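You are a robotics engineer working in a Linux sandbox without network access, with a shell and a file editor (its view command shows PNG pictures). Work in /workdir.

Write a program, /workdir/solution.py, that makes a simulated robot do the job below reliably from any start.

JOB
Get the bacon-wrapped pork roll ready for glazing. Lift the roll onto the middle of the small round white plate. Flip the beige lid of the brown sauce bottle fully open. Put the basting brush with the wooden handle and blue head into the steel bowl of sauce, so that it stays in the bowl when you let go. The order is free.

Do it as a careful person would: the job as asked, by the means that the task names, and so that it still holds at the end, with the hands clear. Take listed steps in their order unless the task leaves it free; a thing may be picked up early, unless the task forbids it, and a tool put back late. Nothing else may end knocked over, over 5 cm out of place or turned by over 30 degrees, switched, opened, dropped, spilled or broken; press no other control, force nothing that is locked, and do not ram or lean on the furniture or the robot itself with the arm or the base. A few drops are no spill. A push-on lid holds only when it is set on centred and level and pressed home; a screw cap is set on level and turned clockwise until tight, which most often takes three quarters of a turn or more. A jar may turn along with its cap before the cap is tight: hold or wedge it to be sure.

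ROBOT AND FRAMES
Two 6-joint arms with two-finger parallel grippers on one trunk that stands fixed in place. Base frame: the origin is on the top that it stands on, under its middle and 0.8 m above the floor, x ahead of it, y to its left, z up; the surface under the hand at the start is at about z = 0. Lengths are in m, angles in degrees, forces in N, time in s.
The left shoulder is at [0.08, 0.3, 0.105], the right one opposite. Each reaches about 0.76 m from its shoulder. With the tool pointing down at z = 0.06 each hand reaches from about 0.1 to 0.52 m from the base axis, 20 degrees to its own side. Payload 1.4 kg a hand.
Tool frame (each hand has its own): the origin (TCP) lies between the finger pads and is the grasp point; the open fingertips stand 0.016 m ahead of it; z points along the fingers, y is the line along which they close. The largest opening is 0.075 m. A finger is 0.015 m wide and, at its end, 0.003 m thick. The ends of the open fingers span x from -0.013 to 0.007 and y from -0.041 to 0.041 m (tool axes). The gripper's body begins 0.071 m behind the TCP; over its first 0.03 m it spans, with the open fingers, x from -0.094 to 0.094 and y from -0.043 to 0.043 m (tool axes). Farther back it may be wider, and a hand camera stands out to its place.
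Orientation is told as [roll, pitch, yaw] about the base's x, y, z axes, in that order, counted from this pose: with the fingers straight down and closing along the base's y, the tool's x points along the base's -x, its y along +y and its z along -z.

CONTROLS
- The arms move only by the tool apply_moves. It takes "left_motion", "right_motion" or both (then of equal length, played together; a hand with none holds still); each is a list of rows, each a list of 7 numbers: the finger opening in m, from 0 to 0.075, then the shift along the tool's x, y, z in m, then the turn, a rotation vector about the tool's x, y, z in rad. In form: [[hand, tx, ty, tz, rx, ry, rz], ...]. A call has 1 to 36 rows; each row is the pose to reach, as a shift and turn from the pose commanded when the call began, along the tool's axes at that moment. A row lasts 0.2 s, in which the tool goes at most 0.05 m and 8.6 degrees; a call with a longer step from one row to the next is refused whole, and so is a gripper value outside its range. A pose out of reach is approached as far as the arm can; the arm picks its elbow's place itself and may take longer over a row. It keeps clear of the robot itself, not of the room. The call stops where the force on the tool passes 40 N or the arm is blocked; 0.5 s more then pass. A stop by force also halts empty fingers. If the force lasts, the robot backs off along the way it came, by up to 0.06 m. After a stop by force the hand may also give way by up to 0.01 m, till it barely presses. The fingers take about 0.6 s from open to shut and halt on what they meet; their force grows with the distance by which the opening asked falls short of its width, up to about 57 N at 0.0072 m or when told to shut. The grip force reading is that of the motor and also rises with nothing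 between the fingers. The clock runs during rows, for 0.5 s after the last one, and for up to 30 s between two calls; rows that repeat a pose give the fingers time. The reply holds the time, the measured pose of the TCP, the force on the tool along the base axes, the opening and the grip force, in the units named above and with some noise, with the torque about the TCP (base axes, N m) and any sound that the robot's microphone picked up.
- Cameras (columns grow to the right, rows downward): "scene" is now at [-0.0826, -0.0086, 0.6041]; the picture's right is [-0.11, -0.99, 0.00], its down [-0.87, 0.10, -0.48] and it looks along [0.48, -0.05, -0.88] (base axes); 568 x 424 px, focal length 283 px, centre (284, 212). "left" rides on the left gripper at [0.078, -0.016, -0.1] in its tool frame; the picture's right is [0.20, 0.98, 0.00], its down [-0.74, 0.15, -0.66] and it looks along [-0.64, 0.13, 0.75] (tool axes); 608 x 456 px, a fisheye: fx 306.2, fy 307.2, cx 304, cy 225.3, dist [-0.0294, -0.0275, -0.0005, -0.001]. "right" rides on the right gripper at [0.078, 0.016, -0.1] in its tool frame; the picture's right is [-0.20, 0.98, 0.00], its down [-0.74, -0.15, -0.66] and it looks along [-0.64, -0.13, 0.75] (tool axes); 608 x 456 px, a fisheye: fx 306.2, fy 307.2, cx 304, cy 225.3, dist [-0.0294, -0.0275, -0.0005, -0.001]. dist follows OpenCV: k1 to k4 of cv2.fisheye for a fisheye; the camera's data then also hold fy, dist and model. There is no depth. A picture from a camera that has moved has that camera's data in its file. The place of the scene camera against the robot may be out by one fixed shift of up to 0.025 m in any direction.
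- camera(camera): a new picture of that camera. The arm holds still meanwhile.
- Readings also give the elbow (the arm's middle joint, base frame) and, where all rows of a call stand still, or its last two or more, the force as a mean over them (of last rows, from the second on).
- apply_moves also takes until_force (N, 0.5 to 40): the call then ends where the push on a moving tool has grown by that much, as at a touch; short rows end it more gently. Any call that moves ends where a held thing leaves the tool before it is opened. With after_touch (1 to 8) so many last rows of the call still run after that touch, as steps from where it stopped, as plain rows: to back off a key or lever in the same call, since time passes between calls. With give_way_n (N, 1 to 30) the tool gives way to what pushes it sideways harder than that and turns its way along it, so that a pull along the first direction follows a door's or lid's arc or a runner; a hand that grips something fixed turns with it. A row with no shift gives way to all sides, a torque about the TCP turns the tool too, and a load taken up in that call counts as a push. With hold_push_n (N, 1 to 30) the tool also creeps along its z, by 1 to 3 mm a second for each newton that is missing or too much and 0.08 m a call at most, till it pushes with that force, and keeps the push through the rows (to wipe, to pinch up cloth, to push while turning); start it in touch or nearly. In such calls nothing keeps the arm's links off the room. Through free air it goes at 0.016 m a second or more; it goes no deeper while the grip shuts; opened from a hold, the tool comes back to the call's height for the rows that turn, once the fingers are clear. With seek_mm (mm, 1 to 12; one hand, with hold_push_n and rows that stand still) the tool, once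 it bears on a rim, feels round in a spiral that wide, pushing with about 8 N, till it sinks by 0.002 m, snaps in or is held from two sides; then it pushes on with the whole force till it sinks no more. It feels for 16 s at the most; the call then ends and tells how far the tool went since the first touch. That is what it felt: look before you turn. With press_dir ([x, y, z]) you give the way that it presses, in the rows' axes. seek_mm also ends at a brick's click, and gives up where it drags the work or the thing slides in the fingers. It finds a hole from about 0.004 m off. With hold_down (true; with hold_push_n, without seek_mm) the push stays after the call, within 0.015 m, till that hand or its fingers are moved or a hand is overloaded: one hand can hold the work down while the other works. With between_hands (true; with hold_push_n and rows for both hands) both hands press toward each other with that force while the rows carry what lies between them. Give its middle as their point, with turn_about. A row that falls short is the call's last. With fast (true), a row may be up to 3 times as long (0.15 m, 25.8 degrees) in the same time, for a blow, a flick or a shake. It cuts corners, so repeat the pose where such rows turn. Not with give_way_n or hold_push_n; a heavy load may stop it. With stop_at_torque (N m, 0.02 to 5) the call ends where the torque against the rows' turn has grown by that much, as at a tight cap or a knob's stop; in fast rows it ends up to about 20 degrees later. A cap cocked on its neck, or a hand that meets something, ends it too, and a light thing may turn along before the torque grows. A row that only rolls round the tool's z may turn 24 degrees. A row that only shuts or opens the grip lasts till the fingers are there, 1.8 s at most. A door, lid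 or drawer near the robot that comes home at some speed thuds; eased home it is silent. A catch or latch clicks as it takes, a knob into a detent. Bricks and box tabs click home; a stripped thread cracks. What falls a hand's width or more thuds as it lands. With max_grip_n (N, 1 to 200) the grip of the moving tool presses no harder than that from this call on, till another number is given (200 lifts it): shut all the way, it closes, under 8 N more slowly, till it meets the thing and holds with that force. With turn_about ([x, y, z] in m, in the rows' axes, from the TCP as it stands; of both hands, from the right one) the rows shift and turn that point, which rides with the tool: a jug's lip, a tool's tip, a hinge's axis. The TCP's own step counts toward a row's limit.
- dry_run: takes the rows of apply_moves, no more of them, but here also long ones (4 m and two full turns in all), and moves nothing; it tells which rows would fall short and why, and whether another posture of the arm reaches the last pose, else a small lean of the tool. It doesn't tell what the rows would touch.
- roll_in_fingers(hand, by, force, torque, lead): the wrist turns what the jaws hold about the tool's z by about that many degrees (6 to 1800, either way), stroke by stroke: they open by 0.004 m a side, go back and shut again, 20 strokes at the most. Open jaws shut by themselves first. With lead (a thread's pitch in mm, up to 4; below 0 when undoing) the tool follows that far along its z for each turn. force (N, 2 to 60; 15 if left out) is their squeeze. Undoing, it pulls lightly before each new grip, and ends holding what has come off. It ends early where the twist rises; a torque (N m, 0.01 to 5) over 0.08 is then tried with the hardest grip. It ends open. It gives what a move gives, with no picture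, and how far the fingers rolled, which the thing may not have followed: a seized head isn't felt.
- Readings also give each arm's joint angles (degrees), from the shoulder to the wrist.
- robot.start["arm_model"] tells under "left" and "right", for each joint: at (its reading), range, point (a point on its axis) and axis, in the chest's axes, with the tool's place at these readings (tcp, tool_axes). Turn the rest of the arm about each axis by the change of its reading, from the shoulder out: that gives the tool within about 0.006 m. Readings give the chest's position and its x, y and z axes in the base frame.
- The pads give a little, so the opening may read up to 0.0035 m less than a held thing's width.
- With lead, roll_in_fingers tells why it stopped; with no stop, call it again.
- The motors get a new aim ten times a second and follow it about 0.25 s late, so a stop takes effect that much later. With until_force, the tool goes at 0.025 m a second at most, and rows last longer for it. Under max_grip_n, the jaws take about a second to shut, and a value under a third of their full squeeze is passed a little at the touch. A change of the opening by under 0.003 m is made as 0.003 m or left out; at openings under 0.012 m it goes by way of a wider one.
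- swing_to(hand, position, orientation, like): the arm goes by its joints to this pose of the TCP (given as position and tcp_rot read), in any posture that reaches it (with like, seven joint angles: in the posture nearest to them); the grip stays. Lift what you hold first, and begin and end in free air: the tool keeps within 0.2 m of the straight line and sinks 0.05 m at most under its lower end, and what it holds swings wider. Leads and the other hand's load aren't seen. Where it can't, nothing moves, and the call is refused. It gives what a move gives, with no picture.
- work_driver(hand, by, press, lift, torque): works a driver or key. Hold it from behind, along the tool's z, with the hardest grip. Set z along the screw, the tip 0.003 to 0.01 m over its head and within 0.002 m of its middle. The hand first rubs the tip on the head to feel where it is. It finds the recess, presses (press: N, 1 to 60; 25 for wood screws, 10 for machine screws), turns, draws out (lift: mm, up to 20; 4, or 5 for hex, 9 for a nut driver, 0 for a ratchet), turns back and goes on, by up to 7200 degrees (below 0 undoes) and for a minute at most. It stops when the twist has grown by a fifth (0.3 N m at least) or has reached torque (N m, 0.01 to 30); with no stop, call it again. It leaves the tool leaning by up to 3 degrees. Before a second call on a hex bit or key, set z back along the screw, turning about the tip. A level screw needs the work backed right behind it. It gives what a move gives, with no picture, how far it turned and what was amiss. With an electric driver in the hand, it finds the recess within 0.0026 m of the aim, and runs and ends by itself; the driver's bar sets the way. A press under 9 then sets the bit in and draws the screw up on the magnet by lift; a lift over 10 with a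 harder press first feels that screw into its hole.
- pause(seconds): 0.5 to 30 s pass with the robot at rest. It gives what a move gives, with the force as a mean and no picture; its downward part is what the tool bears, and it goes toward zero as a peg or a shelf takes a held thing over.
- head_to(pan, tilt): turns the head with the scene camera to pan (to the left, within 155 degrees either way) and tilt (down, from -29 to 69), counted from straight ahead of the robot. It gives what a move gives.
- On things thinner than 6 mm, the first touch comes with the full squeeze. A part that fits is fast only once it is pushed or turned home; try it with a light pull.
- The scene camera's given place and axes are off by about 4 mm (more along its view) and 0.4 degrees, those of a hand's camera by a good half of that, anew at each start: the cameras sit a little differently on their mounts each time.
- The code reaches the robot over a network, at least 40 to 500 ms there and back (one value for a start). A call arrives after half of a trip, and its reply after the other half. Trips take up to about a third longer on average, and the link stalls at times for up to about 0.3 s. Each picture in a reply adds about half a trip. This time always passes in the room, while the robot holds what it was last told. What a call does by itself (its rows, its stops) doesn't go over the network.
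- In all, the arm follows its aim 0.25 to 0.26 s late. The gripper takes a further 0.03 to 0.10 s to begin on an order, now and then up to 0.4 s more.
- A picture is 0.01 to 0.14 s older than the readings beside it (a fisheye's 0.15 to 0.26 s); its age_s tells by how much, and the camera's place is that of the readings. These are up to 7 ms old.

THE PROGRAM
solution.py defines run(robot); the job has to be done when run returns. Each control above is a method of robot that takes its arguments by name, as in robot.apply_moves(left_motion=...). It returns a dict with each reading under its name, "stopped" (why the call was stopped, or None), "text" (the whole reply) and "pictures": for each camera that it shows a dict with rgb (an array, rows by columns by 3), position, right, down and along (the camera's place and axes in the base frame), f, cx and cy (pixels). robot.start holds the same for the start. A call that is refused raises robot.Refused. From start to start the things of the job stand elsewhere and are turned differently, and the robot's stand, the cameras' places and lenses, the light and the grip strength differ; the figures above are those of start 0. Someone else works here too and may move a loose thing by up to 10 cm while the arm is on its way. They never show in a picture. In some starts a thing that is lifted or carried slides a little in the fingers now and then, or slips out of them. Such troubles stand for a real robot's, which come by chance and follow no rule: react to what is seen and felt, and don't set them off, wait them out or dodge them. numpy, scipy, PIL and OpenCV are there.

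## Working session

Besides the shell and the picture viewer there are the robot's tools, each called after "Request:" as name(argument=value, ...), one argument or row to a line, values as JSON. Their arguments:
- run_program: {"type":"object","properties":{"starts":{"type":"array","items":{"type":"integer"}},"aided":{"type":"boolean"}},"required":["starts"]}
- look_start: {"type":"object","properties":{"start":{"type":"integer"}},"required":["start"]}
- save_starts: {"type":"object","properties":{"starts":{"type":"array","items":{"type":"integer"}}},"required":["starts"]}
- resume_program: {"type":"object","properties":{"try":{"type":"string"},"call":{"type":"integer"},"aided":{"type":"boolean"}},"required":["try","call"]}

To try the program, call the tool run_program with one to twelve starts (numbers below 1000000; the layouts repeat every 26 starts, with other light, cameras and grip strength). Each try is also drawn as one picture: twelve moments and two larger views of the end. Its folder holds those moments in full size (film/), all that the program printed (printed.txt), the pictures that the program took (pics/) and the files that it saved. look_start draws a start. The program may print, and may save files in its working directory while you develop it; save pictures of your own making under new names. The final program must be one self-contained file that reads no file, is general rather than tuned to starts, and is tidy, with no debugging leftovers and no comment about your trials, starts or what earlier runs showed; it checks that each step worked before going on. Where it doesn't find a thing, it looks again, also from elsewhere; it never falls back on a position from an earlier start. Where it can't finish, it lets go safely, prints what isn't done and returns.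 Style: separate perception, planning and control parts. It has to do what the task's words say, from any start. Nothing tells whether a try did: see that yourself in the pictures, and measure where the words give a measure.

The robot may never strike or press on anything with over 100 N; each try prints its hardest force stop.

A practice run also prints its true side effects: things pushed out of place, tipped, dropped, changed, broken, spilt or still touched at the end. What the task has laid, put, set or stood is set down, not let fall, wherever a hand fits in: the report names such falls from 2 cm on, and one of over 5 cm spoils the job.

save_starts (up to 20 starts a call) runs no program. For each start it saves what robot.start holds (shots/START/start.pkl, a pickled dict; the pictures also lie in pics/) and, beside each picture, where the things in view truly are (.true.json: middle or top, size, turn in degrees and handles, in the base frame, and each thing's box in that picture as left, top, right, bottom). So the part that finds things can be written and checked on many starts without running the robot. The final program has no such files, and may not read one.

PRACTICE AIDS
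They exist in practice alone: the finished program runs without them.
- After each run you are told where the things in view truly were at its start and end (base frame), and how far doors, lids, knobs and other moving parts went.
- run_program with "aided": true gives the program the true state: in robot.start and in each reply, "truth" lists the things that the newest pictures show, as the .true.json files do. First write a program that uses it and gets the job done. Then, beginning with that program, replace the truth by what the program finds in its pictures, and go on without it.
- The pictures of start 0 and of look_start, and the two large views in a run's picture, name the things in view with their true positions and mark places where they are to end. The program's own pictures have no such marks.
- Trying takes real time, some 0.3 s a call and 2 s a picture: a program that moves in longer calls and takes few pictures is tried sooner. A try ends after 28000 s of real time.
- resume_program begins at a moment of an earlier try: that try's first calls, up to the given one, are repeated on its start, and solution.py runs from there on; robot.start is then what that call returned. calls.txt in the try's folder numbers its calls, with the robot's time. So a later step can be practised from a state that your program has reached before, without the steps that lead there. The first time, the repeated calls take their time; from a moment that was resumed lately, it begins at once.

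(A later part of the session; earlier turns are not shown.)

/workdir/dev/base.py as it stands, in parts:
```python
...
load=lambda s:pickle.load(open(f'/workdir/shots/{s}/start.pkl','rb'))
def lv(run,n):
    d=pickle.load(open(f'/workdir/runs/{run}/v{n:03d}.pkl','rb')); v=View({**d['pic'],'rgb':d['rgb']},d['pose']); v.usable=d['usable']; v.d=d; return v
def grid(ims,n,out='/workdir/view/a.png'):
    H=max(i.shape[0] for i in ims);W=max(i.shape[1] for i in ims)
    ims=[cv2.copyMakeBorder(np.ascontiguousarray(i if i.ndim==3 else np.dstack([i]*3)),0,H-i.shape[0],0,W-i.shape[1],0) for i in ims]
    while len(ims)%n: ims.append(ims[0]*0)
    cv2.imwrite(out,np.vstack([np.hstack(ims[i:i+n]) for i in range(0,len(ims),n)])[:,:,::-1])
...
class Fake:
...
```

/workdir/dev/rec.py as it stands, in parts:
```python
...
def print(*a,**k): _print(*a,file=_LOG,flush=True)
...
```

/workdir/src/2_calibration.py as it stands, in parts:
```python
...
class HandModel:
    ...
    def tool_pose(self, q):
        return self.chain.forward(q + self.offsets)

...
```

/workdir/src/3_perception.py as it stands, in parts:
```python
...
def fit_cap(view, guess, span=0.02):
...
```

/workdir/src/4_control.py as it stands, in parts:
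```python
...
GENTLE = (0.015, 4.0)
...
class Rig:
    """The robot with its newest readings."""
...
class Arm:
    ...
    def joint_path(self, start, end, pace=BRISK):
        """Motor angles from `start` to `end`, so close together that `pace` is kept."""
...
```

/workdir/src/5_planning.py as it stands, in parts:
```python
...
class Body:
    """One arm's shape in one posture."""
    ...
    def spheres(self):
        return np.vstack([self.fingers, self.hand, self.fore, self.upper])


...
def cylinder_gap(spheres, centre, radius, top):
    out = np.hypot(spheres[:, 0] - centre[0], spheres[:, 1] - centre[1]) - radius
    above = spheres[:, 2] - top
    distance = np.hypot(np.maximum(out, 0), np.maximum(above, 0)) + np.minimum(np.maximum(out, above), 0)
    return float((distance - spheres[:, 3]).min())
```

Request:
run_program(
  starts=[3,4,5,6,7,8,9,10,11,12],
  aided=true,
)

```text
start 3: the program ran to its end; ended at 103 s after 63 calls; force stops 0; side effects: none; picture: runs/015_start3/film.png
truly, at the start (base frame, m): bacon-wrapped pork roll middle [0.438, 0.284, 0.043]; side plate top [0.38, -0.02, 0.006], turned -90.0 degrees; sauce flip lid middle [0.239, 0.1, 0.191], turned to -0.0 degrees (shut 0.0, open 150.0); pastry brush middle [0.251, -0.171, 0.022], turned -92.0 degrees; steel sauce bowl middle [0.44, -0.185, 0.026], turned -90.0 degrees; clear zip bag middle [0.466, 0.287, 0.02], its own corners [[0.355, 0.435, 0.02], [0.329, 0.163, 0.02], [0.578, 0.139, 0.02], [0.604, 0.411, 0.02]], 100% lying open; pounded pork cutlet middle [0.376, -0.386, 0.007]; ham slice middle [0.487, -0.337, 0.003], its own corners [[0.437, -0.287, 0.003], [0.437, -0.387, 0.003], [0.537, -0.387, 0.003], [0.537, -0.287, 0.003]], 100% lying open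; white prep tray middle [0.485, -0.39, 0.008], turned -90.0 degrees; tongs middle [0.268, -0.386, 0.015], turned -90.0 degrees; shaker flap middle [0.539, 0.442, 0.167], turned to 62.0 degrees (shut 0.0, open 130.0); slab of sliced bacon middle [0.354, 0.474, 0.026]; black sifter cap middle [0.542, 0.448, 0.145], turned -90.0 degrees; barbecue rub shaker middle [0.542, 0.448, 0.086], turned -90.0 degrees; Swiss cheese slice middle [0.487, -0.445, 0.003], its own corners [[0.442, -0.4, 0.003], [0.442, -0.49, 0.003], [0.532, -0.49, 0.003], [0.532, -0.4, 0.003]], 100% lying open; bamboo cutting board middle [0.59, 0.287, 0.01], turned -92.0 degrees
truly, at the end (base frame, m): bacon-wrapped pork roll middle [0.438, 0.284, 0.043]; side plate top [0.38, -0.02, 0.006], turned -90.0 degrees; sauce flip lid middle [0.239, 0.1, 0.191], turned to -0.0 degrees (shut 0.0, open 150.0); pastry brush middle [0.251, -0.171, 0.022], turned -92.0 degrees; steel sauce bowl middle [0.44, -0.185, 0.026], turned -90.0 degrees; tongs middle [0.268, -0.386, 0.015], turned -90.0 degrees; barbecue sauce bottle middle [0.24, 0.1, 0.093], turned -90.0 degrees; pounded pork cutlet middle [0.376, -0.386, 0.007]; slab of sliced bacon middle [0.354, 0.474, 0.026]; clear zip bag middle [0.466, 0.287, 0.02], its own corners [[0.355, 0.435, 0.02], [0.329, 0.163, 0.02], [0.578, 0.139, 0.02], [0.604, 0.411, 0.02]], 100% lying open; bacon wrapper middle [0.346, 0.498, 0.018], its own corners [[0.187, 0.54, 0.023], [0.229, 0.368, 0.0], [0.525, 0.465, 0.02], [0.382, 0.596, 0.07]], 99% lying open; ham slice middle [0.487, -0.337, 0.003], its own corners [[0.437, -0.287, 0.003], [0.437, -0.387, 0.003], [0.537, -0.387, 0.003], [0.537, -0.287, 0.003]], 100% lying open; white prep tray middle [0.485, -0.39,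 0.008], turned -90.0 degrees; barbecue rub shaker middle [0.542, 0.448, 0.086], turned -90.0 degrees; Swiss cheese slice middle [0.487, -0.445, 0.003], its own corners [[0.442, -0.4, 0.003], [0.442, -0.49, 0.003], [0.532, -0.49, 0.003], [0.532, -0.4, 0.003]], 100% lying open; bamboo cutting board middle [0.59, 0.287, 0.01], turned -92.0 degrees
truly, parts that move: sauce flip lid turns from 0 (shut) to 150 (open) degrees: -0 at the start, -0 to -0 on the way, -0 at the end; shaker flap turns from 0 (shut) to 130 (open) degrees: 62 at the start, 62 to 62 on the way, 62 at the end

start 4: the program crashed; ended at 49 s after 37 calls; force stops 0; side effects: none; picture: runs/015_start4/film.png
truly, at the start (base frame, m): bacon-wrapped pork roll middle [0.438, 0.184, 0.043]; side plate top [0.38, -0.12, 0.006], turned -90.0 degrees; sauce flip lid middle [0.239, 0.0, 0.191], turned to -0.0 degrees (shut 0.0, open 150.0); pastry brush middle [0.251, -0.271, 0.022], turned -92.0 degrees; steel sauce bowl middle [0.44, -0.285, 0.026], turned -90.0 degrees; slab of sliced bacon middle [0.354, 0.374, 0.026]; black sifter cap middle [0.542, 0.348, 0.145], turned -90.0 degrees; barbecue rub shaker middle [0.542, 0.348, 0.086], turned -90.0 degrees; bacon wrapper middle [0.346, 0.398, 0.018], its own corners [[0.187, 0.44, 0.023], [0.229, 0.268, 0.0], [0.525, 0.365, 0.02], [0.382, 0.496, 0.07]], 99% lying open; clear zip bag middle [0.466, 0.187, 0.02], its own corners [[0.355, 0.335, 0.02], [0.329, 0.063, 0.02], [0.578, 0.039, 0.02], [0.604, 0.311, 0.02]], 100% lying open; ham slice middle [0.487, -0.437, 0.003], its own corners [[0.437, -0.387, 0.003], [0.437, -0.487, 0.003], [0.537, -0.487, 0.003], [0.537, -0.387, 0.003]], 100% lying open; side plate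 middle [0.38, -0.12, 0.01], turned -90.0 degrees; pounded pork cutlet middle [0.376, -0.486, 0.007]; white prep tray middle [0.485, -0.49, 0.008], turned -90.0 degrees; bamboo cutting board middle [0.59, 0.187, 0.01], turned -92.0 degrees; tongs middle [0.268, -0.486, 0.015], turned -90.0 degrees
truly, at the end (base frame, m): bacon-wrapped pork roll middle [0.438, 0.184, 0.043]; side plate top [0.38, -0.12, 0.006], turned -90.0 degrees; sauce flip lid middle [0.239, 0.0, 0.191], turned to -0.0 degrees (shut 0.0, open 150.0); pastry brush middle [0.251, -0.271, 0.022], turned -92.0 degrees; steel sauce bowl middle [0.44, -0.285, 0.026], turned -90.0 degrees; clear zip bag middle [0.466, 0.187, 0.02], its own corners [[0.355, 0.335, 0.02], [0.329, 0.063, 0.02], [0.578, 0.039, 0.02], [0.604, 0.311, 0.02]], 100% lying open; barbecue rub shaker middle [0.542, 0.348, 0.086], turned -90.0 degrees; shaker flap middle [0.539, 0.342, 0.167], turned to 62.0 degrees (shut 0.0, open 130.0); black sifter cap middle [0.542, 0.348, 0.145], turned -90.0 degrees; bamboo cutting board middle [0.59, 0.187, 0.01], turned -92.0 degrees; slab of sliced bacon middle [0.354, 0.374, 0.026]; bacon wrapper middle [0.346, 0.398, 0.018], its own corners [[0.187, 0.44, 0.023], [0.229, 0.268, 0.0], [0.525, 0.365, 0.02], [0.382, 0.496, 0.07]], 99% lying open; pickle slice middle [0.696, 0.201, 0.045], turned -90.0 degrees; barbecue sauce bottle middle [0.24, 0.0, 0.093], turned -90.0 degrees; pickle slice middle [0.699, 0.201, 0.037], turned 88.0 degrees; pickle slice middle [0.701, 0.239, 0.045], turned 80.0 degrees
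truly, parts that move: sauce flip lid turns from 0 (shut) to 150 (open) degrees: -0 at the start, -0 to -0 on the way, -0 at the end; shaker flap turns from 0 (shut) to 130 (open) degrees: 62 at the start, 62 to 62 on the way, 62 at the end
Traceback (most recent call last):
  File "solution.py", line 682, in run
    c=np.array(T0['side plate']['top']); see(L,c,pointing(-55,63),.11)
               ~~~~~~~~~~~~~~~~^^^^^^^
KeyError: 'top'

start 5: the program ran to its end; ended at 100 s after 63 calls; force stops 0; side effects: none; picture: runs/015_start5/film.png
truly, at the start (base frame, m): bacon-wrapped pork roll middle [0.438, 0.234, 0.043]; side plate top [0.38, -0.07, 0.006], turned -90.0 degrees; sauce flip lid middle [0.239, 0.05, 0.191], turned to -0.0 degrees (shut 0.0, open 150.0); pastry brush middle [0.251, -0.221, 0.022], turned -92.0 degrees; steel sauce bowl middle [0.44, -0.235, 0.026], turned -90.0 degrees; clear zip bag middle [0.466, 0.237, 0.02], its own corners [[0.355, 0.385, 0.02], [0.329, 0.113, 0.02], [0.578, 0.089, 0.02], [0.604, 0.361, 0.02]], 100% lying open; slab of sliced bacon middle [0.354, 0.424, 0.026]; shaker flap middle [0.539, 0.392, 0.167], turned to 62.0 degrees (shut 0.0, open 130.0); black sifter cap middle [0.542, 0.398, 0.145], turned -90.0 degrees; ham slice middle [0.487, -0.387, 0.003], its own corners [[0.437, -0.337, 0.003], [0.437, -0.437, 0.003], [0.537, -0.437, 0.003], [0.537, -0.337, 0.003]], 100% lying open; barbecue rub shaker middle [0.542, 0.398, 0.086], turned -90.0 degrees; pounded pork cutlet middle [0.376, -0.436, 0.007]; bacon wrapper middle [0.346, 0.448, 0.018], its own corners [[0.187, 0.49, 0.023], [0.229, 0.318, 0.0], [0.525, 0.415, 0.02], [0.382, 0.546, 0.07]], 99% lying open; white prep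 tray middle [0.485, -0.44, 0.008], turned -90.0 degrees; tongs middle [0.268, -0.436, 0.015], turned -90.0 degrees; bamboo cutting board middle [0.59, 0.237, 0.01], turned -92.0 degrees
truly, at the end (base frame, m): bacon-wrapped pork roll middle [0.438, 0.234, 0.043]; side plate top [0.38, -0.07, 0.006], turned -90.0 degrees; sauce flip lid middle [0.239, 0.05, 0.191], turned to -0.0 degrees (shut 0.0, open 150.0); pastry brush middle [0.251, -0.221, 0.022], turned -92.0 degrees; steel sauce bowl middle [0.44, -0.235, 0.026], turned -90.0 degrees; tongs middle [0.268, -0.436, 0.015], turned -90.0 degrees; slab of sliced bacon middle [0.354, 0.424, 0.026]; bacon wrapper middle [0.346, 0.448, 0.018], its own corners [[0.187, 0.49, 0.023], [0.229, 0.318, 0.0], [0.525, 0.415, 0.02], [0.382, 0.546, 0.07]], 99% lying open; shaker flap middle [0.539, 0.392, 0.167], turned to 62.0 degrees (shut 0.0, open 130.0); pounded pork cutlet middle [0.376, -0.436, 0.007]; black sifter cap middle [0.542, 0.398, 0.145], turned -90.0 degrees; barbecue sauce bottle middle [0.24, 0.05, 0.093], turned -90.0 degrees; clear zip bag middle [0.466, 0.237, 0.02], its own corners [[0.355, 0.385, 0.02], [0.329, 0.113, 0.02], [0.578, 0.089, 0.02], [0.604, 0.361, 0.02]], 100% lying open; barbecue rub shaker middle [0.542, 0.398, 0.086], turned -90.0 degrees; ham slice middle [0.487, -0.387, 0.003], its own corners [[0.437, -0.337, 0.003], [0.437, -0.437, 0.003], [0.537, -0.437, 0.003], [0.537, -0.337, 0.003]], 100% lying open; white prep tray middle [0.485, -0.44, 0.008], turned -90.0 degrees
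truly, parts that move: sauce flip lid turns from 0 (shut) to 150 (open) degrees: -0 at the start, -0 to -0 on the way, -0 at the end; shaker flap turns from 0 (shut) to 130 (open) degrees: 62 at the start, 62 to 62 on the way, 62 at the end

start 6: the program ran to its end; ended at 92 s after 63 calls; force stops 0; side effects: none; picture: runs/015_start6/film.png
truly, at the start (base frame, m): bacon-wrapped pork roll middle [0.438, 0.284, 0.043]; side plate top [0.38, -0.02, 0.006], turned -90.0 degrees; sauce flip lid middle [0.239, 0.1, 0.191], turned to -0.0 degrees (shut 0.0, open 150.0); pastry brush middle [0.251, -0.171, 0.022], turned -92.0 degrees; steel sauce bowl middle [0.44, -0.185, 0.026], turned -90.0 degrees; clear zip bag middle [0.466, 0.287, 0.02], its own corners [[0.355, 0.435, 0.02], [0.329, 0.163, 0.02], [0.578, 0.139, 0.02], [0.604, 0.411, 0.02]], 100% lying open; pounded pork cutlet middle [0.376, -0.386, 0.007]; ham slice middle [0.487, -0.337, 0.003], its own corners [[0.437, -0.287, 0.003], [0.437, -0.387, 0.003], [0.537, -0.387, 0.003], [0.537, -0.287, 0.003]], 100% lying open; white prep tray middle [0.485, -0.39, 0.008], turned -90.0 degrees; tongs middle [0.268, -0.386, 0.015], turned -90.0 degrees; shaker flap middle [0.539, 0.442, 0.167], turned to 62.0 degrees (shut 0.0, open 130.0); slab of sliced bacon middle [0.354, 0.474, 0.026]; black sifter cap middle [0.542, 0.448, 0.145], turned -90.0 degrees; barbecue rub shaker middle [0.542, 0.448, 0.086], turned -90.0 degrees; Swiss cheese slice middle [0.487, -0.445, 0.003], its own corners [[0.442, -0.4, 0.003], [0.442, -0.49, 0.003], [0.532, -0.49, 0.003], [0.532, -0.4, 0.003]], 100% lying open; bamboo cutting board middle [0.59, 0.287, 0.01], turned -92.0 degrees
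truly, at the end (base frame, m): bacon-wrapped pork roll middle [0.438, 0.284, 0.043]; side plate top [0.38, -0.02, 0.006], turned -90.0 degrees; sauce flip lid middle [0.24, 0.1, 0.191], turned to -0.0 degrees (shut 0.0, open 150.0); pastry brush middle [0.251, -0.171, 0.022], turned -92.0 degrees; steel sauce bowl middle [0.44, -0.185, 0.026], turned -90.0 degrees; tongs middle [0.268, -0.386, 0.015], turned -90.0 degrees; barbecue sauce bottle middle [0.24, 0.1, 0.093], turned -90.0 degrees; pounded pork cutlet middle [0.376, -0.386, 0.007]; slab of sliced bacon middle [0.354, 0.474, 0.026]; bacon wrapper middle [0.346, 0.498, 0.018], its own corners [[0.187, 0.54, 0.023], [0.229, 0.368, 0.0], [0.525, 0.465, 0.02], [0.382, 0.596, 0.07]], 99% lying open; clear zip bag middle [0.466, 0.287, 0.02], its own corners [[0.355, 0.435, 0.02], [0.329, 0.163, 0.02], [0.578, 0.139, 0.02], [0.604, 0.411, 0.02]], 100% lying open; black sifter cap middle [0.542, 0.448, 0.145], turned -90.0 degrees; ham slice middle [0.487, -0.337, 0.003], its own corners [[0.437, -0.287, 0.003], [0.437, -0.387, 0.003], [0.537, -0.387, 0.003], [0.537, -0.287, 0.003]], 100% lying open; white prep tray middle [0.485, -0.39, 0.008], turned -90.0 degrees; barbecue rub shaker middle [0.542, 0.448, 0.086], turned -90.0 degrees; Swiss cheese slice middle [0.487, -0.445, 0.003], its own corners [[0.442, -0.4, 0.003], [0.442, -0.49, 0.003], [0.532, -0.49, 0.003], [0.532, -0.4, 0.003]], 100% lying open
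truly, parts that move: sauce flip lid turns from 0 (shut) to 150 (open) degrees: -0 at the start, -0 to -0 on the way, -0 at the end; shaker flap turns from 0 (shut) to 130 (open) degrees: 62 at the start, 62 to 62 on the way, 62 at the end

start 7: the program crashed; ended at 52 s after 37 calls; force stops 0; side effects: none; picture: runs/015_start7/film.png
truly, at the start (base frame, m): bacon-wrapped pork roll middle [0.438, 0.184, 0.043]; side plate top [0.38, -0.12, 0.006], turned -90.0 degrees; sauce flip lid middle [0.239, 0.0, 0.191], turned to -0.0 degrees (shut 0.0, open 150.0); pastry brush middle [0.251, -0.271, 0.022], turned -92.0 degrees; steel sauce bowl middle [0.44, -0.285, 0.026], turned -90.0 degrees; slab of sliced bacon middle [0.354, 0.374, 0.026]; black sifter cap middle [0.542, 0.348, 0.145], turned -90.0 degrees; barbecue rub shaker middle [0.542, 0.348, 0.086], turned -90.0 degrees; bacon wrapper middle [0.346, 0.398, 0.018], its own corners [[0.187, 0.44, 0.023], [0.229, 0.268, 0.0], [0.525, 0.365, 0.02], [0.382, 0.496, 0.07]], 99% lying open; clear zip bag middle [0.466, 0.187, 0.02], its own corners [[0.355, 0.335, 0.02], [0.329, 0.063, 0.02], [0.578, 0.039, 0.02], [0.604, 0.311, 0.02]], 100% lying open; ham slice middle [0.487, -0.437, 0.003], its own corners [[0.437, -0.387, 0.003], [0.437, -0.487, 0.003], [0.537, -0.487, 0.003], [0.537, -0.387, 0.003]], 100% lying open; side plate middle [0.38, -0.12, 0.01], turned -90.0 degrees; pounded pork cutlet middle [0.376, -0.486, 0.007]; white prep tray middle [0.485, -0.49, 0.008], turned -90.0 degrees; tongs middle [0.268, -0.486, 0.015], turned -90.0 degrees; bamboo cutting board middle [0.59, 0.187, 0.01], turned -92.0 degrees
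truly, at the end (base frame, m): bacon-wrapped pork roll middle [0.438, 0.184, 0.043]; side plate top [0.38, -0.12, 0.006], turned -90.0 degrees; sauce flip lid middle [0.239, 0.0, 0.191], turned to -0.0 degrees (shut 0.0, open 150.0); pastry brush middle [0.251, -0.271, 0.022], turned -92.0 degrees; steel sauce bowl middle [0.44, -0.285, 0.026], turned -90.0 degrees; clear zip bag middle [0.466, 0.187, 0.02], its own corners [[0.355, 0.335, 0.02], [0.329, 0.063, 0.02], [0.578, 0.039, 0.02], [0.604, 0.311, 0.02]], 100% lying open; barbecue rub shaker middle [0.542, 0.348, 0.086], turned -90.0 degrees; shaker flap middle [0.539, 0.342, 0.167], turned to 62.0 degrees (shut 0.0, open 130.0); black sifter cap middle [0.542, 0.348, 0.145], turned -90.0 degrees; bamboo cutting board middle [0.59, 0.187, 0.01], turned -92.0 degrees; slab of sliced bacon middle [0.354, 0.374, 0.026]; bacon wrapper middle [0.346, 0.398, 0.018], its own corners [[0.187, 0.44, 0.023], [0.229, 0.268, 0.0], [0.525, 0.365, 0.02], [0.382, 0.496, 0.07]], 99% lying open; pickle slice middle [0.696, 0.201, 0.045], turned -90.0 degrees; barbecue sauce bottle middle [0.24, 0.0, 0.093], turned -90.0 degrees; pickle slice middle [0.699, 0.201, 0.037], turned 88.0 degrees; pickle slice middle [0.701, 0.239, 0.045], turned 80.0 degrees
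truly, parts that move: sauce flip lid turns from 0 (shut) to 150 (open) degrees: -0 at the start, -0 to -0 on the way, -0 at the end; shaker flap turns from 0 (shut) to 130 (open) degrees: 62 at the start, 62 to 62 on the way, 62 at the end
Traceback (most recent call last):
  File "solution.py", line 682, in run
    c=np.array(T0['side plate']['top']); see(L,c,pointing(-55,63),.11)
               ~~~~~~~~~~~~~~~~^^^^^^^
KeyError: 'top'

start 8: the program ran to its end; ended at 100 s after 63 calls; force stops 0; side effects: none; picture: runs/015_start8/film.png
truly, at the start (base frame, m): bacon-wrapped pork roll middle [0.438, 0.234, 0.043]; side plate top [0.38, -0.07, 0.006], turned -90.0 degrees; sauce flip lid middle [0.239, 0.05, 0.191], turned to -0.0 degrees (shut 0.0, open 150.0); pastry brush middle [0.251, -0.221, 0.022], turned -92.0 degrees; steel sauce bowl middle [0.44, -0.235, 0.026], turned -90.0 degrees; clear zip bag middle [0.466, 0.237, 0.02], its own corners [[0.355, 0.385, 0.02], [0.329, 0.113, 0.02], [0.578, 0.089, 0.02], [0.604, 0.361, 0.02]], 100% lying open; slab of sliced bacon middle [0.354, 0.424, 0.026]; shaker flap middle [0.539, 0.392, 0.167], turned to 62.0 degrees (shut 0.0, open 130.0); black sifter cap middle [0.542, 0.398, 0.145], turned -90.0 degrees; barbecue rub shaker middle [0.542, 0.398, 0.086], turned -90.0 degrees; ham slice middle [0.487, -0.387, 0.003], its own corners [[0.437, -0.337, 0.003], [0.437, -0.437, 0.003], [0.537, -0.437, 0.003], [0.537, -0.337, 0.003]], 100% lying open; bacon wrapper middle [0.346, 0.448, 0.018], its own corners [[0.187, 0.49, 0.023], [0.229, 0.318, 0.0], [0.525, 0.415, 0.02], [0.382, 0.546, 0.07]], 99% lying open; pounded pork cutlet middle [0.376, -0.436, 0.007]; white prep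 tray middle [0.485, -0.44, 0.008], turned -90.0 degrees; tongs middle [0.268, -0.436, 0.015], turned -90.0 degrees; bamboo cutting board middle [0.59, 0.237, 0.01], turned -92.0 degrees
truly, at the end (base frame, m): bacon-wrapped pork roll middle [0.438, 0.234, 0.043]; side plate top [0.38, -0.07, 0.006], turned -90.0 degrees; sauce flip lid middle [0.24, 0.05, 0.191], turned to -0.0 degrees (shut 0.0, open 150.0); pastry brush middle [0.251, -0.221, 0.022], turned -92.0 degrees; steel sauce bowl middle [0.44, -0.235, 0.026], turned -90.0 degrees; slab of sliced bacon middle [0.354, 0.424, 0.026]; tongs middle [0.268, -0.436, 0.015], turned -90.0 degrees; bacon wrapper middle [0.346, 0.448, 0.018], its own corners [[0.187, 0.49, 0.023], [0.229, 0.318, 0.0], [0.525, 0.415, 0.02], [0.382, 0.546, 0.07]], 99% lying open; shaker flap middle [0.539, 0.392, 0.167], turned to 62.0 degrees (shut 0.0, open 130.0); black sifter cap middle [0.542, 0.398, 0.145], turned -90.0 degrees; pounded pork cutlet middle [0.376, -0.436, 0.007]; clear zip bag middle [0.466, 0.237, 0.02], its own corners [[0.355, 0.385, 0.02], [0.329, 0.113, 0.02], [0.578, 0.089, 0.02], [0.604, 0.361, 0.02]], 100% lying open; barbecue sauce bottle middle [0.24, 0.05, 0.093], turned -90.0 degrees; barbecue rub shaker middle [0.542, 0.398, 0.086], turned -90.0 degrees; ham slice middle [0.487, -0.387, 0.003], its own corners [[0.437, -0.337, 0.003], [0.437, -0.437, 0.003], [0.537, -0.437, 0.003], [0.537, -0.337, 0.003]], 100% lying open; white prep tray middle [0.485, -0.44, 0.008], turned -90.0 degrees
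truly, parts that move: sauce flip lid turns from 0 (shut) to 150 (open) degrees: -0 at the start, -0 to -0 on the way, -0 at the end; shaker flap turns from 0 (shut) to 130 (open) degrees: 62 at the start, 62 to 62 on the way, 62 at the end

start 9: the program ran to its end; ended at 106 s after 63 calls; force stops 0; side effects: none; picture: runs/015_start9/film.png
truly, at the start (base frame, m): bacon-wrapped pork roll middle [0.438, 0.284, 0.043]; side plate top [0.38, -0.02, 0.006], turned -90.0 degrees; sauce flip lid middle [0.239, 0.1, 0.191], turned to -0.0 degrees (shut 0.0, open 150.0); pastry brush middle [0.251, -0.171, 0.022], turned -92.0 degrees; steel sauce bowl middle [0.44, -0.185, 0.026], turned -90.0 degrees; clear zip bag middle [0.466, 0.287, 0.02], its own corners [[0.355, 0.435, 0.02], [0.329, 0.163, 0.02], [0.578, 0.139, 0.02], [0.604, 0.411, 0.02]], 100% lying open; pounded pork cutlet middle [0.376, -0.386, 0.007]; ham slice middle [0.487, -0.337, 0.003], its own corners [[0.437, -0.287, 0.003], [0.437, -0.387, 0.003], [0.537, -0.387, 0.003], [0.537, -0.287, 0.003]], 100% lying open; white prep tray middle [0.485, -0.39, 0.008], turned -90.0 degrees; tongs middle [0.268, -0.386, 0.015], turned -90.0 degrees; shaker flap middle [0.539, 0.442, 0.167], turned to 62.0 degrees (shut 0.0, open 130.0); slab of sliced bacon middle [0.354, 0.474, 0.026]; black sifter cap middle [0.542, 0.448, 0.145], turned -90.0 degrees; barbecue rub shaker middle [0.542, 0.448, 0.086], turned -90.0 degrees; Swiss cheese slice middle [0.487, -0.445, 0.003], its own corners [[0.442, -0.4, 0.003], [0.442, -0.49, 0.003], [0.532, -0.49, 0.003], [0.532, -0.4, 0.003]], 100% lying open; bamboo cutting board middle [0.59, 0.287, 0.01], turned -92.0 degrees
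truly, at the end (base frame, m): bacon-wrapped pork roll middle [0.438, 0.284, 0.043]; side plate top [0.38, -0.02, 0.006], turned -90.0 degrees; sauce flip lid middle [0.239, 0.1, 0.191], turned to -0.0 degrees (shut 0.0, open 150.0); pastry brush middle [0.251, -0.171, 0.022], turned -92.0 degrees; steel sauce bowl middle [0.44, -0.185, 0.026], turned -90.0 degrees; tongs middle [0.268, -0.386, 0.015], turned -90.0 degrees; barbecue sauce bottle middle [0.24, 0.1, 0.093], turned -90.0 degrees; pounded pork cutlet middle [0.376, -0.386, 0.007]; slab of sliced bacon middle [0.354, 0.474, 0.026]; bacon wrapper middle [0.346, 0.498, 0.018], its own corners [[0.187, 0.54, 0.023], [0.229, 0.368, 0.0], [0.525, 0.465, 0.02], [0.382, 0.596, 0.07]], 99% lying open; clear zip bag middle [0.466, 0.287, 0.02], its own corners [[0.355, 0.435, 0.02], [0.329, 0.163, 0.02], [0.578, 0.139, 0.02], [0.604, 0.411, 0.02]], 100% lying open; black sifter cap middle [0.542, 0.448, 0.145], turned -90.0 degrees; ham slice middle [0.487, -0.337, 0.003], its own corners [[0.437, -0.287, 0.003], [0.437, -0.387, 0.003], [0.537, -0.387, 0.003], [0.537, -0.287, 0.003]], 100% lying open; white prep tray middle [0.485, -0.39, 0.008], turned -90.0 degrees; barbecue rub shaker middle [0.542, 0.448, 0.086], turned -90.0 degrees; Swiss cheese slice middle [0.487, -0.445, 0.003], its own corners [[0.442, -0.4, 0.003], [0.442, -0.49, 0.003], [0.532, -0.49, 0.003], [0.532, -0.4, 0.003]], 100% lying open
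truly, parts that move: sauce flip lid turns from 0 (shut) to 150 (open) degrees: -0 at the start, -0 to -0 on the way, -0 at the end; shaker flap turns from 0 (shut) to 130 (open) degrees: 62 at the start, 62 to 62 on the way, 62 at the end

start 10: the program crashed; ended at 61 s after 37 calls; force stops 0; side effects: none; picture: runs/015_start10/film.png
truly, at the start (base frame, m): bacon-wrapped pork roll middle [0.438, 0.184, 0.043]; side plate top [0.38, -0.12, 0.006], turned -90.0 degrees; sauce flip lid middle [0.239, 0.0, 0.191], turned to -0.0 degrees (shut 0.0, open 150.0); pastry brush middle [0.251, -0.271, 0.022], turned -92.0 degrees; steel sauce bowl middle [0.44, -0.285, 0.026], turned -90.0 degrees; slab of sliced bacon middle [0.354, 0.374, 0.026]; black sifter cap middle [0.542, 0.348, 0.145], turned -90.0 degrees; barbecue rub shaker middle [0.542, 0.348, 0.086], turned -90.0 degrees; bacon wrapper middle [0.346, 0.398, 0.018], its own corners [[0.187, 0.44, 0.023], [0.229, 0.268, 0.0], [0.525, 0.365, 0.02], [0.382, 0.496, 0.07]], 99% lying open; clear zip bag middle [0.466, 0.187, 0.02], its own corners [[0.355, 0.335, 0.02], [0.329, 0.063, 0.02], [0.578, 0.039, 0.02], [0.604, 0.311, 0.02]], 100% lying open; ham slice middle [0.487, -0.437, 0.003], its own corners [[0.437, -0.387, 0.003], [0.437, -0.487, 0.003], [0.537, -0.487, 0.003], [0.537, -0.387, 0.003]], 100% lying open; side plate middle [0.38, -0.12, 0.01], turned -90.0 degrees; pounded pork cutlet middle [0.376, -0.486, 0.007]; white prep tray middle [0.485, -0.49, 0.008], turned -90.0 degrees; tongs middle [0.268, -0.486, 0.015], turned -90.0 degrees; bamboo cutting board middle [0.59, 0.187, 0.01], turned -92.0 degrees
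truly, at the end (base frame, m): bacon-wrapped pork roll middle [0.438, 0.184, 0.043]; side plate top [0.38, -0.12, 0.006], turned -90.0 degrees; sauce flip lid middle [0.239, 0.0, 0.191], turned to -0.0 degrees (shut 0.0, open 150.0); pastry brush middle [0.251, -0.271, 0.022], turned -92.0 degrees; steel sauce bowl middle [0.44, -0.285, 0.026], turned -90.0 degrees; clear zip bag middle [0.466, 0.187, 0.02], its own corners [[0.355, 0.335, 0.02], [0.329, 0.063, 0.02], [0.578, 0.039, 0.02], [0.604, 0.311, 0.02]], 100% lying open; barbecue rub shaker middle [0.542, 0.348, 0.086], turned -90.0 degrees; shaker flap middle [0.539, 0.342, 0.167], turned to 62.0 degrees (shut 0.0, open 130.0); black sifter cap middle [0.542, 0.348, 0.145], turned -90.0 degrees; slab of sliced bacon middle [0.354, 0.374, 0.026]; bamboo cutting board middle [0.59, 0.187, 0.01], turned -92.0 degrees; bacon wrapper middle [0.346, 0.398, 0.018], its own corners [[0.187, 0.44, 0.023], [0.229, 0.268, 0.0], [0.525, 0.365, 0.02], [0.382, 0.496, 0.07]], 99% lying open; pickle slice middle [0.696, 0.201, 0.045], turned -90.0 degrees; pickle slice middle [0.701, 0.239, 0.045], turned 80.0 degrees; pickle slice middle [0.702, 0.238, 0.037], turned -88.0 degrees; pickle slice middle [0.699, 0.201, 0.037], turned 88.0 degrees
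truly, parts that move: sauce flip lid turns from 0 (shut) to 150 (open) degrees: -0 at the start, -0 to -0 on the way, -0 at the end; shaker flap turns from 0 (shut) to 130 (open) degrees: 62 at the start, 62 to 62 on the way, 62 at the end
Traceback (most recent call last):
  File "solution.py", line 682, in run
    c=np.array(T0['side plate']['top']); see(L,c,pointing(-55,63),.11)
               ~~~~~~~~~~~~~~~~^^^^^^^
KeyError: 'top'

start 11: the program ran to its end; ended at 89 s after 63 calls; force stops 0; side effects: none; picture: runs/015_start11/film.png
truly, at the start (base frame, m): bacon-wrapped pork roll middle [0.438, 0.234, 0.043]; side plate top [0.38, -0.07, 0.006], turned -90.0 degrees; sauce flip lid middle [0.239, 0.05, 0.191], turned to -0.0 degrees (shut 0.0, open 150.0); pastry brush middle [0.251, -0.221, 0.022], turned -92.0 degrees; steel sauce bowl middle [0.44, -0.235, 0.026], turned -90.0 degrees; clear zip bag middle [0.466, 0.237, 0.02], its own corners [[0.355, 0.385, 0.02], [0.329, 0.113, 0.02], [0.578, 0.089, 0.02], [0.604, 0.361, 0.02]], 100% lying open; slab of sliced bacon middle [0.354, 0.424, 0.026]; shaker flap middle [0.539, 0.392, 0.167], turned to 62.0 degrees (shut 0.0, open 130.0); black sifter cap middle [0.542, 0.398, 0.145], turned -90.0 degrees; ham slice middle [0.487, -0.387, 0.003], its own corners [[0.437, -0.337, 0.003], [0.437, -0.437, 0.003], [0.537, -0.437, 0.003], [0.537, -0.337, 0.003]], 100% lying open; barbecue rub shaker middle [0.542, 0.398, 0.086], turned -90.0 degrees; pounded pork cutlet middle [0.376, -0.436, 0.007]; bacon wrapper middle [0.346, 0.448, 0.018], its own corners [[0.187, 0.49, 0.023], [0.229, 0.318, 0.0], [0.525, 0.415, 0.02], [0.382, 0.546, 0.07]], 99% lying open; white prep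 tray middle [0.485, -0.44, 0.008], turned -90.0 degrees; tongs middle [0.268, -0.436, 0.015], turned -90.0 degrees; bamboo cutting board middle [0.59, 0.237, 0.01], turned -92.0 degrees
truly, at the end (base frame, m): bacon-wrapped pork roll middle [0.438, 0.234, 0.043]; side plate top [0.38, -0.07, 0.006], turned -90.0 degrees; sauce flip lid middle [0.229, 0.038, 0.191], turned to -0.0 degrees (shut 0.0, open 150.0); pastry brush middle [0.251, -0.221, 0.022], turned -92.0 degrees; steel sauce bowl middle [0.44, -0.235, 0.026], turned -90.0 degrees; slab of sliced bacon middle [0.354, 0.424, 0.026]; tongs middle [0.268, -0.436, 0.015], turned -90.0 degrees; bacon wrapper middle [0.346, 0.448, 0.018], its own corners [[0.187, 0.49, 0.023], [0.229, 0.318, 0.0], [0.525, 0.415, 0.02], [0.382, 0.546, 0.07]], 99% lying open; shaker flap middle [0.539, 0.392, 0.167], turned to 62.0 degrees (shut 0.0, open 130.0); pounded pork cutlet middle [0.376, -0.436, 0.007]; black sifter cap middle [0.542, 0.398, 0.145], turned -90.0 degrees; clear zip bag middle [0.466, 0.237, 0.02], its own corners [[0.355, 0.385, 0.02], [0.329, 0.113, 0.02], [0.578, 0.089, 0.02], [0.604, 0.361, 0.02]], 100% lying open; barbecue sauce bottle middle [0.229, 0.038, 0.093], turned -88.0 degrees; barbecue rub shaker middle [0.542, 0.398, 0.086], turned -90.0 degrees; ham slice middle [0.487, -0.387, 0.003], its own corners [[0.437, -0.337, 0.003], [0.437, -0.437, 0.003], [0.537, -0.437, 0.003], [0.537, -0.337, 0.003]], 100% lying open; white prep tray middle [0.485, -0.44, 0.008], turned -90.0 degrees
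truly, parts that move: sauce flip lid turns from 0 (shut) to 150 (open) degrees: -0 at the start, -0 to -0 on the way, -0 at the end; shaker flap turns from 0 (shut) to 130 (open) degrees: 62 at the start, 62 to 62 on the way, 62 at the end

start 12: the program ran to its end; ended at 87 s after 63 calls; force stops 0; side effects: none; picture: runs/015_start12/film.png
truly, at the start (base frame, m): bacon-wrapped pork roll middle [0.438, 0.284, 0.043]; side plate top [0.38, -0.02, 0.006], turned -90.0 degrees; sauce flip lid middle [0.239, 0.1, 0.191], turned to -0.0 degrees (shut 0.0, open 150.0); pastry brush middle [0.251, -0.171, 0.022], turned -92.0 degrees; steel sauce bowl middle [0.44, -0.185, 0.026], turned -90.0 degrees; clear zip bag middle [0.466, 0.287, 0.02], its own corners [[0.355, 0.435, 0.02], [0.329, 0.163, 0.02], [0.578, 0.139, 0.02], [0.604, 0.411, 0.02]], 100% lying open; pounded pork cutlet middle [0.376, -0.386, 0.007]; ham slice middle [0.487, -0.337, 0.003], its own corners [[0.437, -0.287, 0.003], [0.437, -0.387, 0.003], [0.537, -0.387, 0.003], [0.537, -0.287, 0.003]], 100% lying open; white prep tray middle [0.485, -0.39, 0.008], turned -90.0 degrees; tongs middle [0.268, -0.386, 0.015], turned -90.0 degrees; shaker flap middle [0.539, 0.442, 0.167], turned to 62.0 degrees (shut 0.0, open 130.0); black sifter cap middle [0.542, 0.448, 0.145], turned -90.0 degrees; slab of sliced bacon middle [0.354, 0.474, 0.026]; Swiss cheese slice middle [0.487, -0.445, 0.003], its own corners [[0.442, -0.4, 0.003], [0.442, -0.49, 0.003], [0.532, -0.49, 0.003], [0.532, -0.4, 0.003]], 100% lying open; barbecue rub shaker middle [0.542, 0.448, 0.086], turned -90.0 degrees; bamboo cutting board middle [0.59, 0.287, 0.01], turned -92.0 degrees
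truly, at the end (base frame, m): bacon-wrapped pork roll middle [0.438, 0.284, 0.043]; side plate top [0.38, -0.02, 0.006], turned -90.0 degrees; sauce flip lid middle [0.239, 0.1, 0.191], turned to -0.0 degrees (shut 0.0, open 150.0); pastry brush middle [0.251, -0.171, 0.022], turned -92.0 degrees; steel sauce bowl middle [0.44, -0.185, 0.026], turned -90.0 degrees; tongs middle [0.268, -0.386, 0.015], turned -90.0 degrees; barbecue sauce bottle middle [0.24, 0.1, 0.093], turned -90.0 degrees; pounded pork cutlet middle [0.376, -0.386, 0.007]; slab of sliced bacon middle [0.354, 0.474, 0.026]; bacon wrapper middle [0.346, 0.498, 0.018], its own corners [[0.187, 0.54, 0.023], [0.229, 0.368, 0.0], [0.525, 0.465, 0.02], [0.382, 0.596, 0.07]], 99% lying open; shaker flap middle [0.539, 0.442, 0.167], turned to 62.0 degrees (shut 0.0, open 130.0); clear zip bag middle [0.466, 0.287, 0.02], its own corners [[0.355, 0.435, 0.02], [0.329, 0.163, 0.02], [0.578, 0.139, 0.02], [0.604, 0.411, 0.02]], 100% lying open; black sifter cap middle [0.542, 0.448, 0.145], turned -90.0 degrees; ham slice middle [0.487, -0.337, 0.003], its own corners [[0.437, -0.287, 0.003], [0.437, -0.387, 0.003], [0.537, -0.387, 0.003], [0.537, -0.287, 0.003]], 100% lying open; white prep tray middle [0.485, -0.39, 0.008], turned -90.0 degrees; Swiss cheese slice middle [0.487, -0.445, 0.003], its own corners [[0.442, -0.4, 0.003], [0.442, -0.49, 0.003], [0.532, -0.49, 0.003], [0.532, -0.4, 0.003]], 100% lying open
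truly, parts that move: sauce flip lid turns from 0 (shut) to 150 (open) degrees: -0 at the start, -0 to -0 on the way, -0 at the end; shaker flap turns from 0 (shut) to 130 (open) degrees: 62 at the start, 62 to 62 on the way, 62 at the end
```

```bash
cd /workdir && for s in 3 4 5 6 7 8 9 10 11 12; do grep -h "^cal\|^no\|UNREACH" runs/015_start$s/log.txt; done; cat > /tmp/v.py <<'EOF'
exec(open('/workdir/dev/base.py').read())
ims=[]
for s in (3,4,5,6,7,8,9,10,11,12):
    pic,tr=pickle.load(open(f'/workdir/runs/015_start{s}/scene.pk','rb')); ims.append(cv2.resize(pic['rgb'][:300],None,fx=.8,fy=.8,interpolation=cv2.INTER_AREA))
grid(ims,4)
for s in (3,5,6,8,9,11,12):
    dy=[0,-.1,-.05][s%3]; B=np.array([.24,.1+dy,.194])
    print(s,[(((r[0]-B)*1000).round(0),round(r[1],2)) for r in (fit_cap(lv(f'015_start{s}',n),B) for n in (19,20,27))], [t['centre'] for n in (20,21,22) for t in lv(f'015_start{s}',n).d['truth'] if t['name']=='sauce flip lid'][1:2])
EOF
python3 /tmp/v.py
```

```text
cal 0.5422511206779947 59 [-0.8  0.5 -0.2  1.6  0.4 -2.8 -1.3 -1.6 -2.1] [ 0.6  0.1  0.3 -1.1  0.  -0.4  1.2 -0.8 -0.3]
cal 0.5307747717421432 65 [-0.   0.7 -0.4  0.8  0.6 -0.3  2.3 -1.4 -0.7] [ 0.1  0.6  0.5  1.2  1.5  2.8  2.5  0.6 -3.5]
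cal 0.4134034635498272 52 [-0.4  1.1  0.   0.3  1.8 -1.7  4.5 -1.2 -2.5] [ 0.9  0.7  0.4 -1.1  2.  -1.2 -0.2  1.9  1.4]
cal 0.49715009874117677 56 [-0.5  0.4 -0.5  2.2 -0.1  1.   0.8  2.6 -0.1] [ 0.7  0.3 -0.2 -0.3  1.   0.6 -1.2  3.4 -0.2]
cal 0.4318054623005785 64 [ 0.4  1.1 -0.7  0.7  1.4 -5.   0.4 -0.7  0.9] [-1.1  1.1  0.4  1.2 -2.5 -0.7  2.7  1.7 -2.8]
cal 0.5313096135846005 54 [-0.7  1.  -0.1  3.7 -0.7  0.3  0.6 -0.6 -0.8] [-0.2  0.8  0.3  1.9 -0.8  0.6  0.8  0.5  0.9]
cal 0.46468229343543715 48 [-1.1  0.5 -0.   1.5 -2.6 -1.   1.1 -4.6  0. ] [ 0.1  0.4  0.6 -0.9  1.7  4.4 -0.4  1.4  0.9]
cal 0.4116479125069156 51 [-0.   0.5 -0.6  0.5 -2.8 -2.2  1.4 -2.1  0.6] [-0.6  0.4  0.3  1.6  1.   4.9  2.3  1.  -3.4]
cal 0.528245891688568 48 [-0.1  0.4 -0.  -0.1 -1.4 -1.8 -1.2 -0.5 -2.6] [-0.6  0.1  1.2  2.1  1.9 -3.1 -0.1 -1.5  3.1]
cal 0.5808628702616123 54 [ 0.8  0.2  0.  -2.9 -2.4  0.   3.8  0.4  0.7] [-0.9  0.5  0.3  0.7  1.5  2.3  4.3  1.5 -1.7]
3 [(array([-3.,  5.,  1.]), np.float64(0.9)), (array([-2.,  2.,  2.]), np.float64(0.88)), (array([2., 1., 0.]), np.float64(0.86))] [[0.239, 0.1, 0.191]]
5 [(array([ 2.,  4., -1.]), np.float64(0.96)), (array([ 5.,  1., -2.]), np.float64(0.89)), (array([ 1., -1., -4.]), np.float64(0.88))] [[0.239, 0.05, 0.191]]
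6 [(array([-6.,  2.,  4.]), np.float64(0.94)), (array([-2., -2.,  4.]), np.float64(0.92)), (array([2., 1., 1.]), np.float64(0.86))] [[0.24, 0.1, 0.191]]
8 [(array([-9., -0.,  2.]), np.float64(0.96)), (array([-8., -2.,  1.]), np.float64(0.9)), (array([-7.,  1.,  0.]), np.float64(0.92))] [[0.24, 0.05, 0.191]]
9 [(array([-4., -2., -0.]), np.float64(0.97)), (array([-3., -5.,  1.]), np.float64(0.89)), (array([ 6., -0., -1.]), np.float64(0.83))] [[0.239, 0.1, 0.191]]
11 [(array([ -9., -14.,  -2.]), np.float64(0.93)), (array([ -8., -17.,  -2.]), np.float64(0.94)), (array([-16., -19.,  -0.]), np.float64(0.83))] [[0.229, 0.038, 0.191]]
12 [(array([ 5., -8., -2.]), np.float64(0.92)), (array([-17.,  25.,  17.]), np.float64(0.46)), (array([ 6., -2., -2.]), np.float64(0.85))] [[0.239, 0.1, 0.191]]
```

View /workdir/view/a.png

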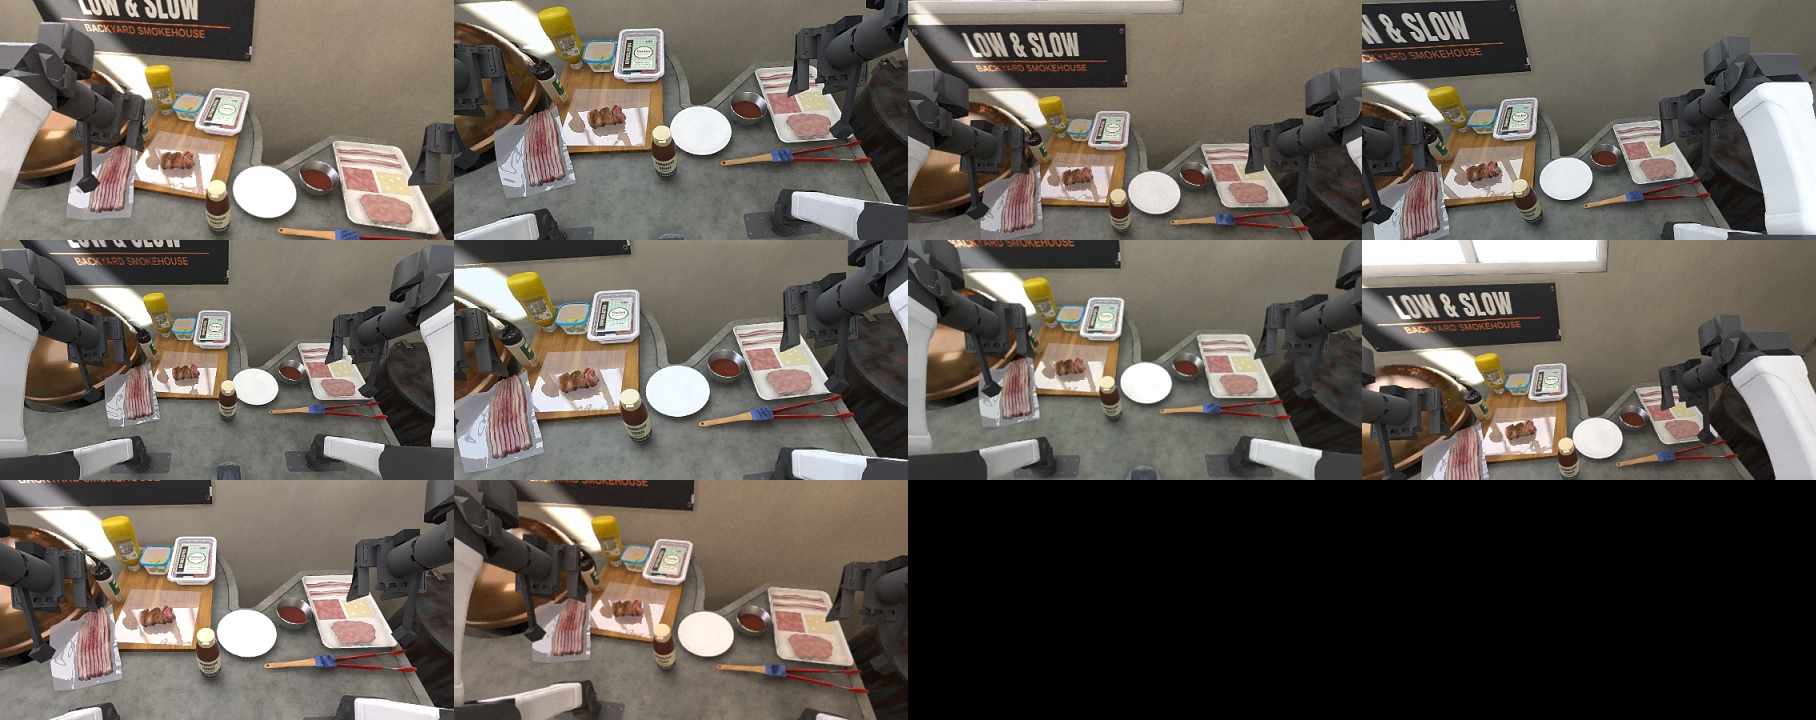

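```bash
cd /workdir && cat > /tmp/v.py <<'EOF'
exec(open('/workdir/dev/base.py').read())
for s in (11,8,6):
    dy=[0,-.1,-.05][s%3]; B=np.array([.24,.1+dy,.194])
    last=None
    for n in range(1,28):
        d=lv(f'015_start{s}',n).d; t=[t['centre'] for t in d['truth'] if t['name']=='sauce flip lid']
        if t and t!=last: print(s,n,d['t'],t); last=t
    rig=Rig(Fake(s)); D=pickle.load(open(f'/workdir/runs/015_start{s}/data.pk','rb'))
    E=pickle.load(open(f'/workdir/runs/015_start{s}/cal.pk','rb'))
    prev={}; out=[]
    for h,aim,q,F,T,off in D:
        a=rig.arms[h]; a.model.errors=E[h]
        if h in prev:
            g=min(cylinder_gap(Body(a,x,.075).spheres(),B,.03,.194) for x in a.joint_path(prev[h],aim,GENTLE))
            if g<.03: out.append((h[0],a.model.tool_pose(aim)[0].round(2).tolist(),round(g*1000)))
        prev[h]=aim
    print(out)
EOF
python3 /tmp/v.py
```

```text
11 1 1.6 [[0.239, 0.05, 0.191]]
11 18 50.9 [[0.228, 0.037, 0.191]]
11 19 57.5 [[0.229, 0.038, 0.191]]
[('l', [0.34, -0.03, 0.1], -25), ('l', [0.36, 0.17, 0.22], -17), ('l', [0.22, 0.1, 0.13], 2), ('l', [0.21, 0.1, 0.25], 2)]
8 1 1.6 [[0.239, 0.05, 0.191]]
8 18 58.0 [[0.232, 0.043, 0.192]]
8 19 65.3 [[0.24, 0.05, 0.191]]
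[('l', [0.34, -0.03, 0.1], -27), ('l', [0.36, 0.17, 0.22], -19), ('l', [0.22, 0.1, 0.13], 2), ('l', [0.21, 0.1, 0.25], 2)]
6 1 1.6 [[0.239, 0.1, 0.191]]
6 18 53.1 [[0.223, 0.087, 0.192]]
6 19 59.7 [[0.24, 0.1, 0.191]]
[('l', [0.34, 0.02, 0.1], -27), ('l', [0.36, 0.19, 0.22], -20), ('l', [0.22, 0.15, 0.13], 16), ('l', [0.21, 0.15, 0.25], 16)]
```

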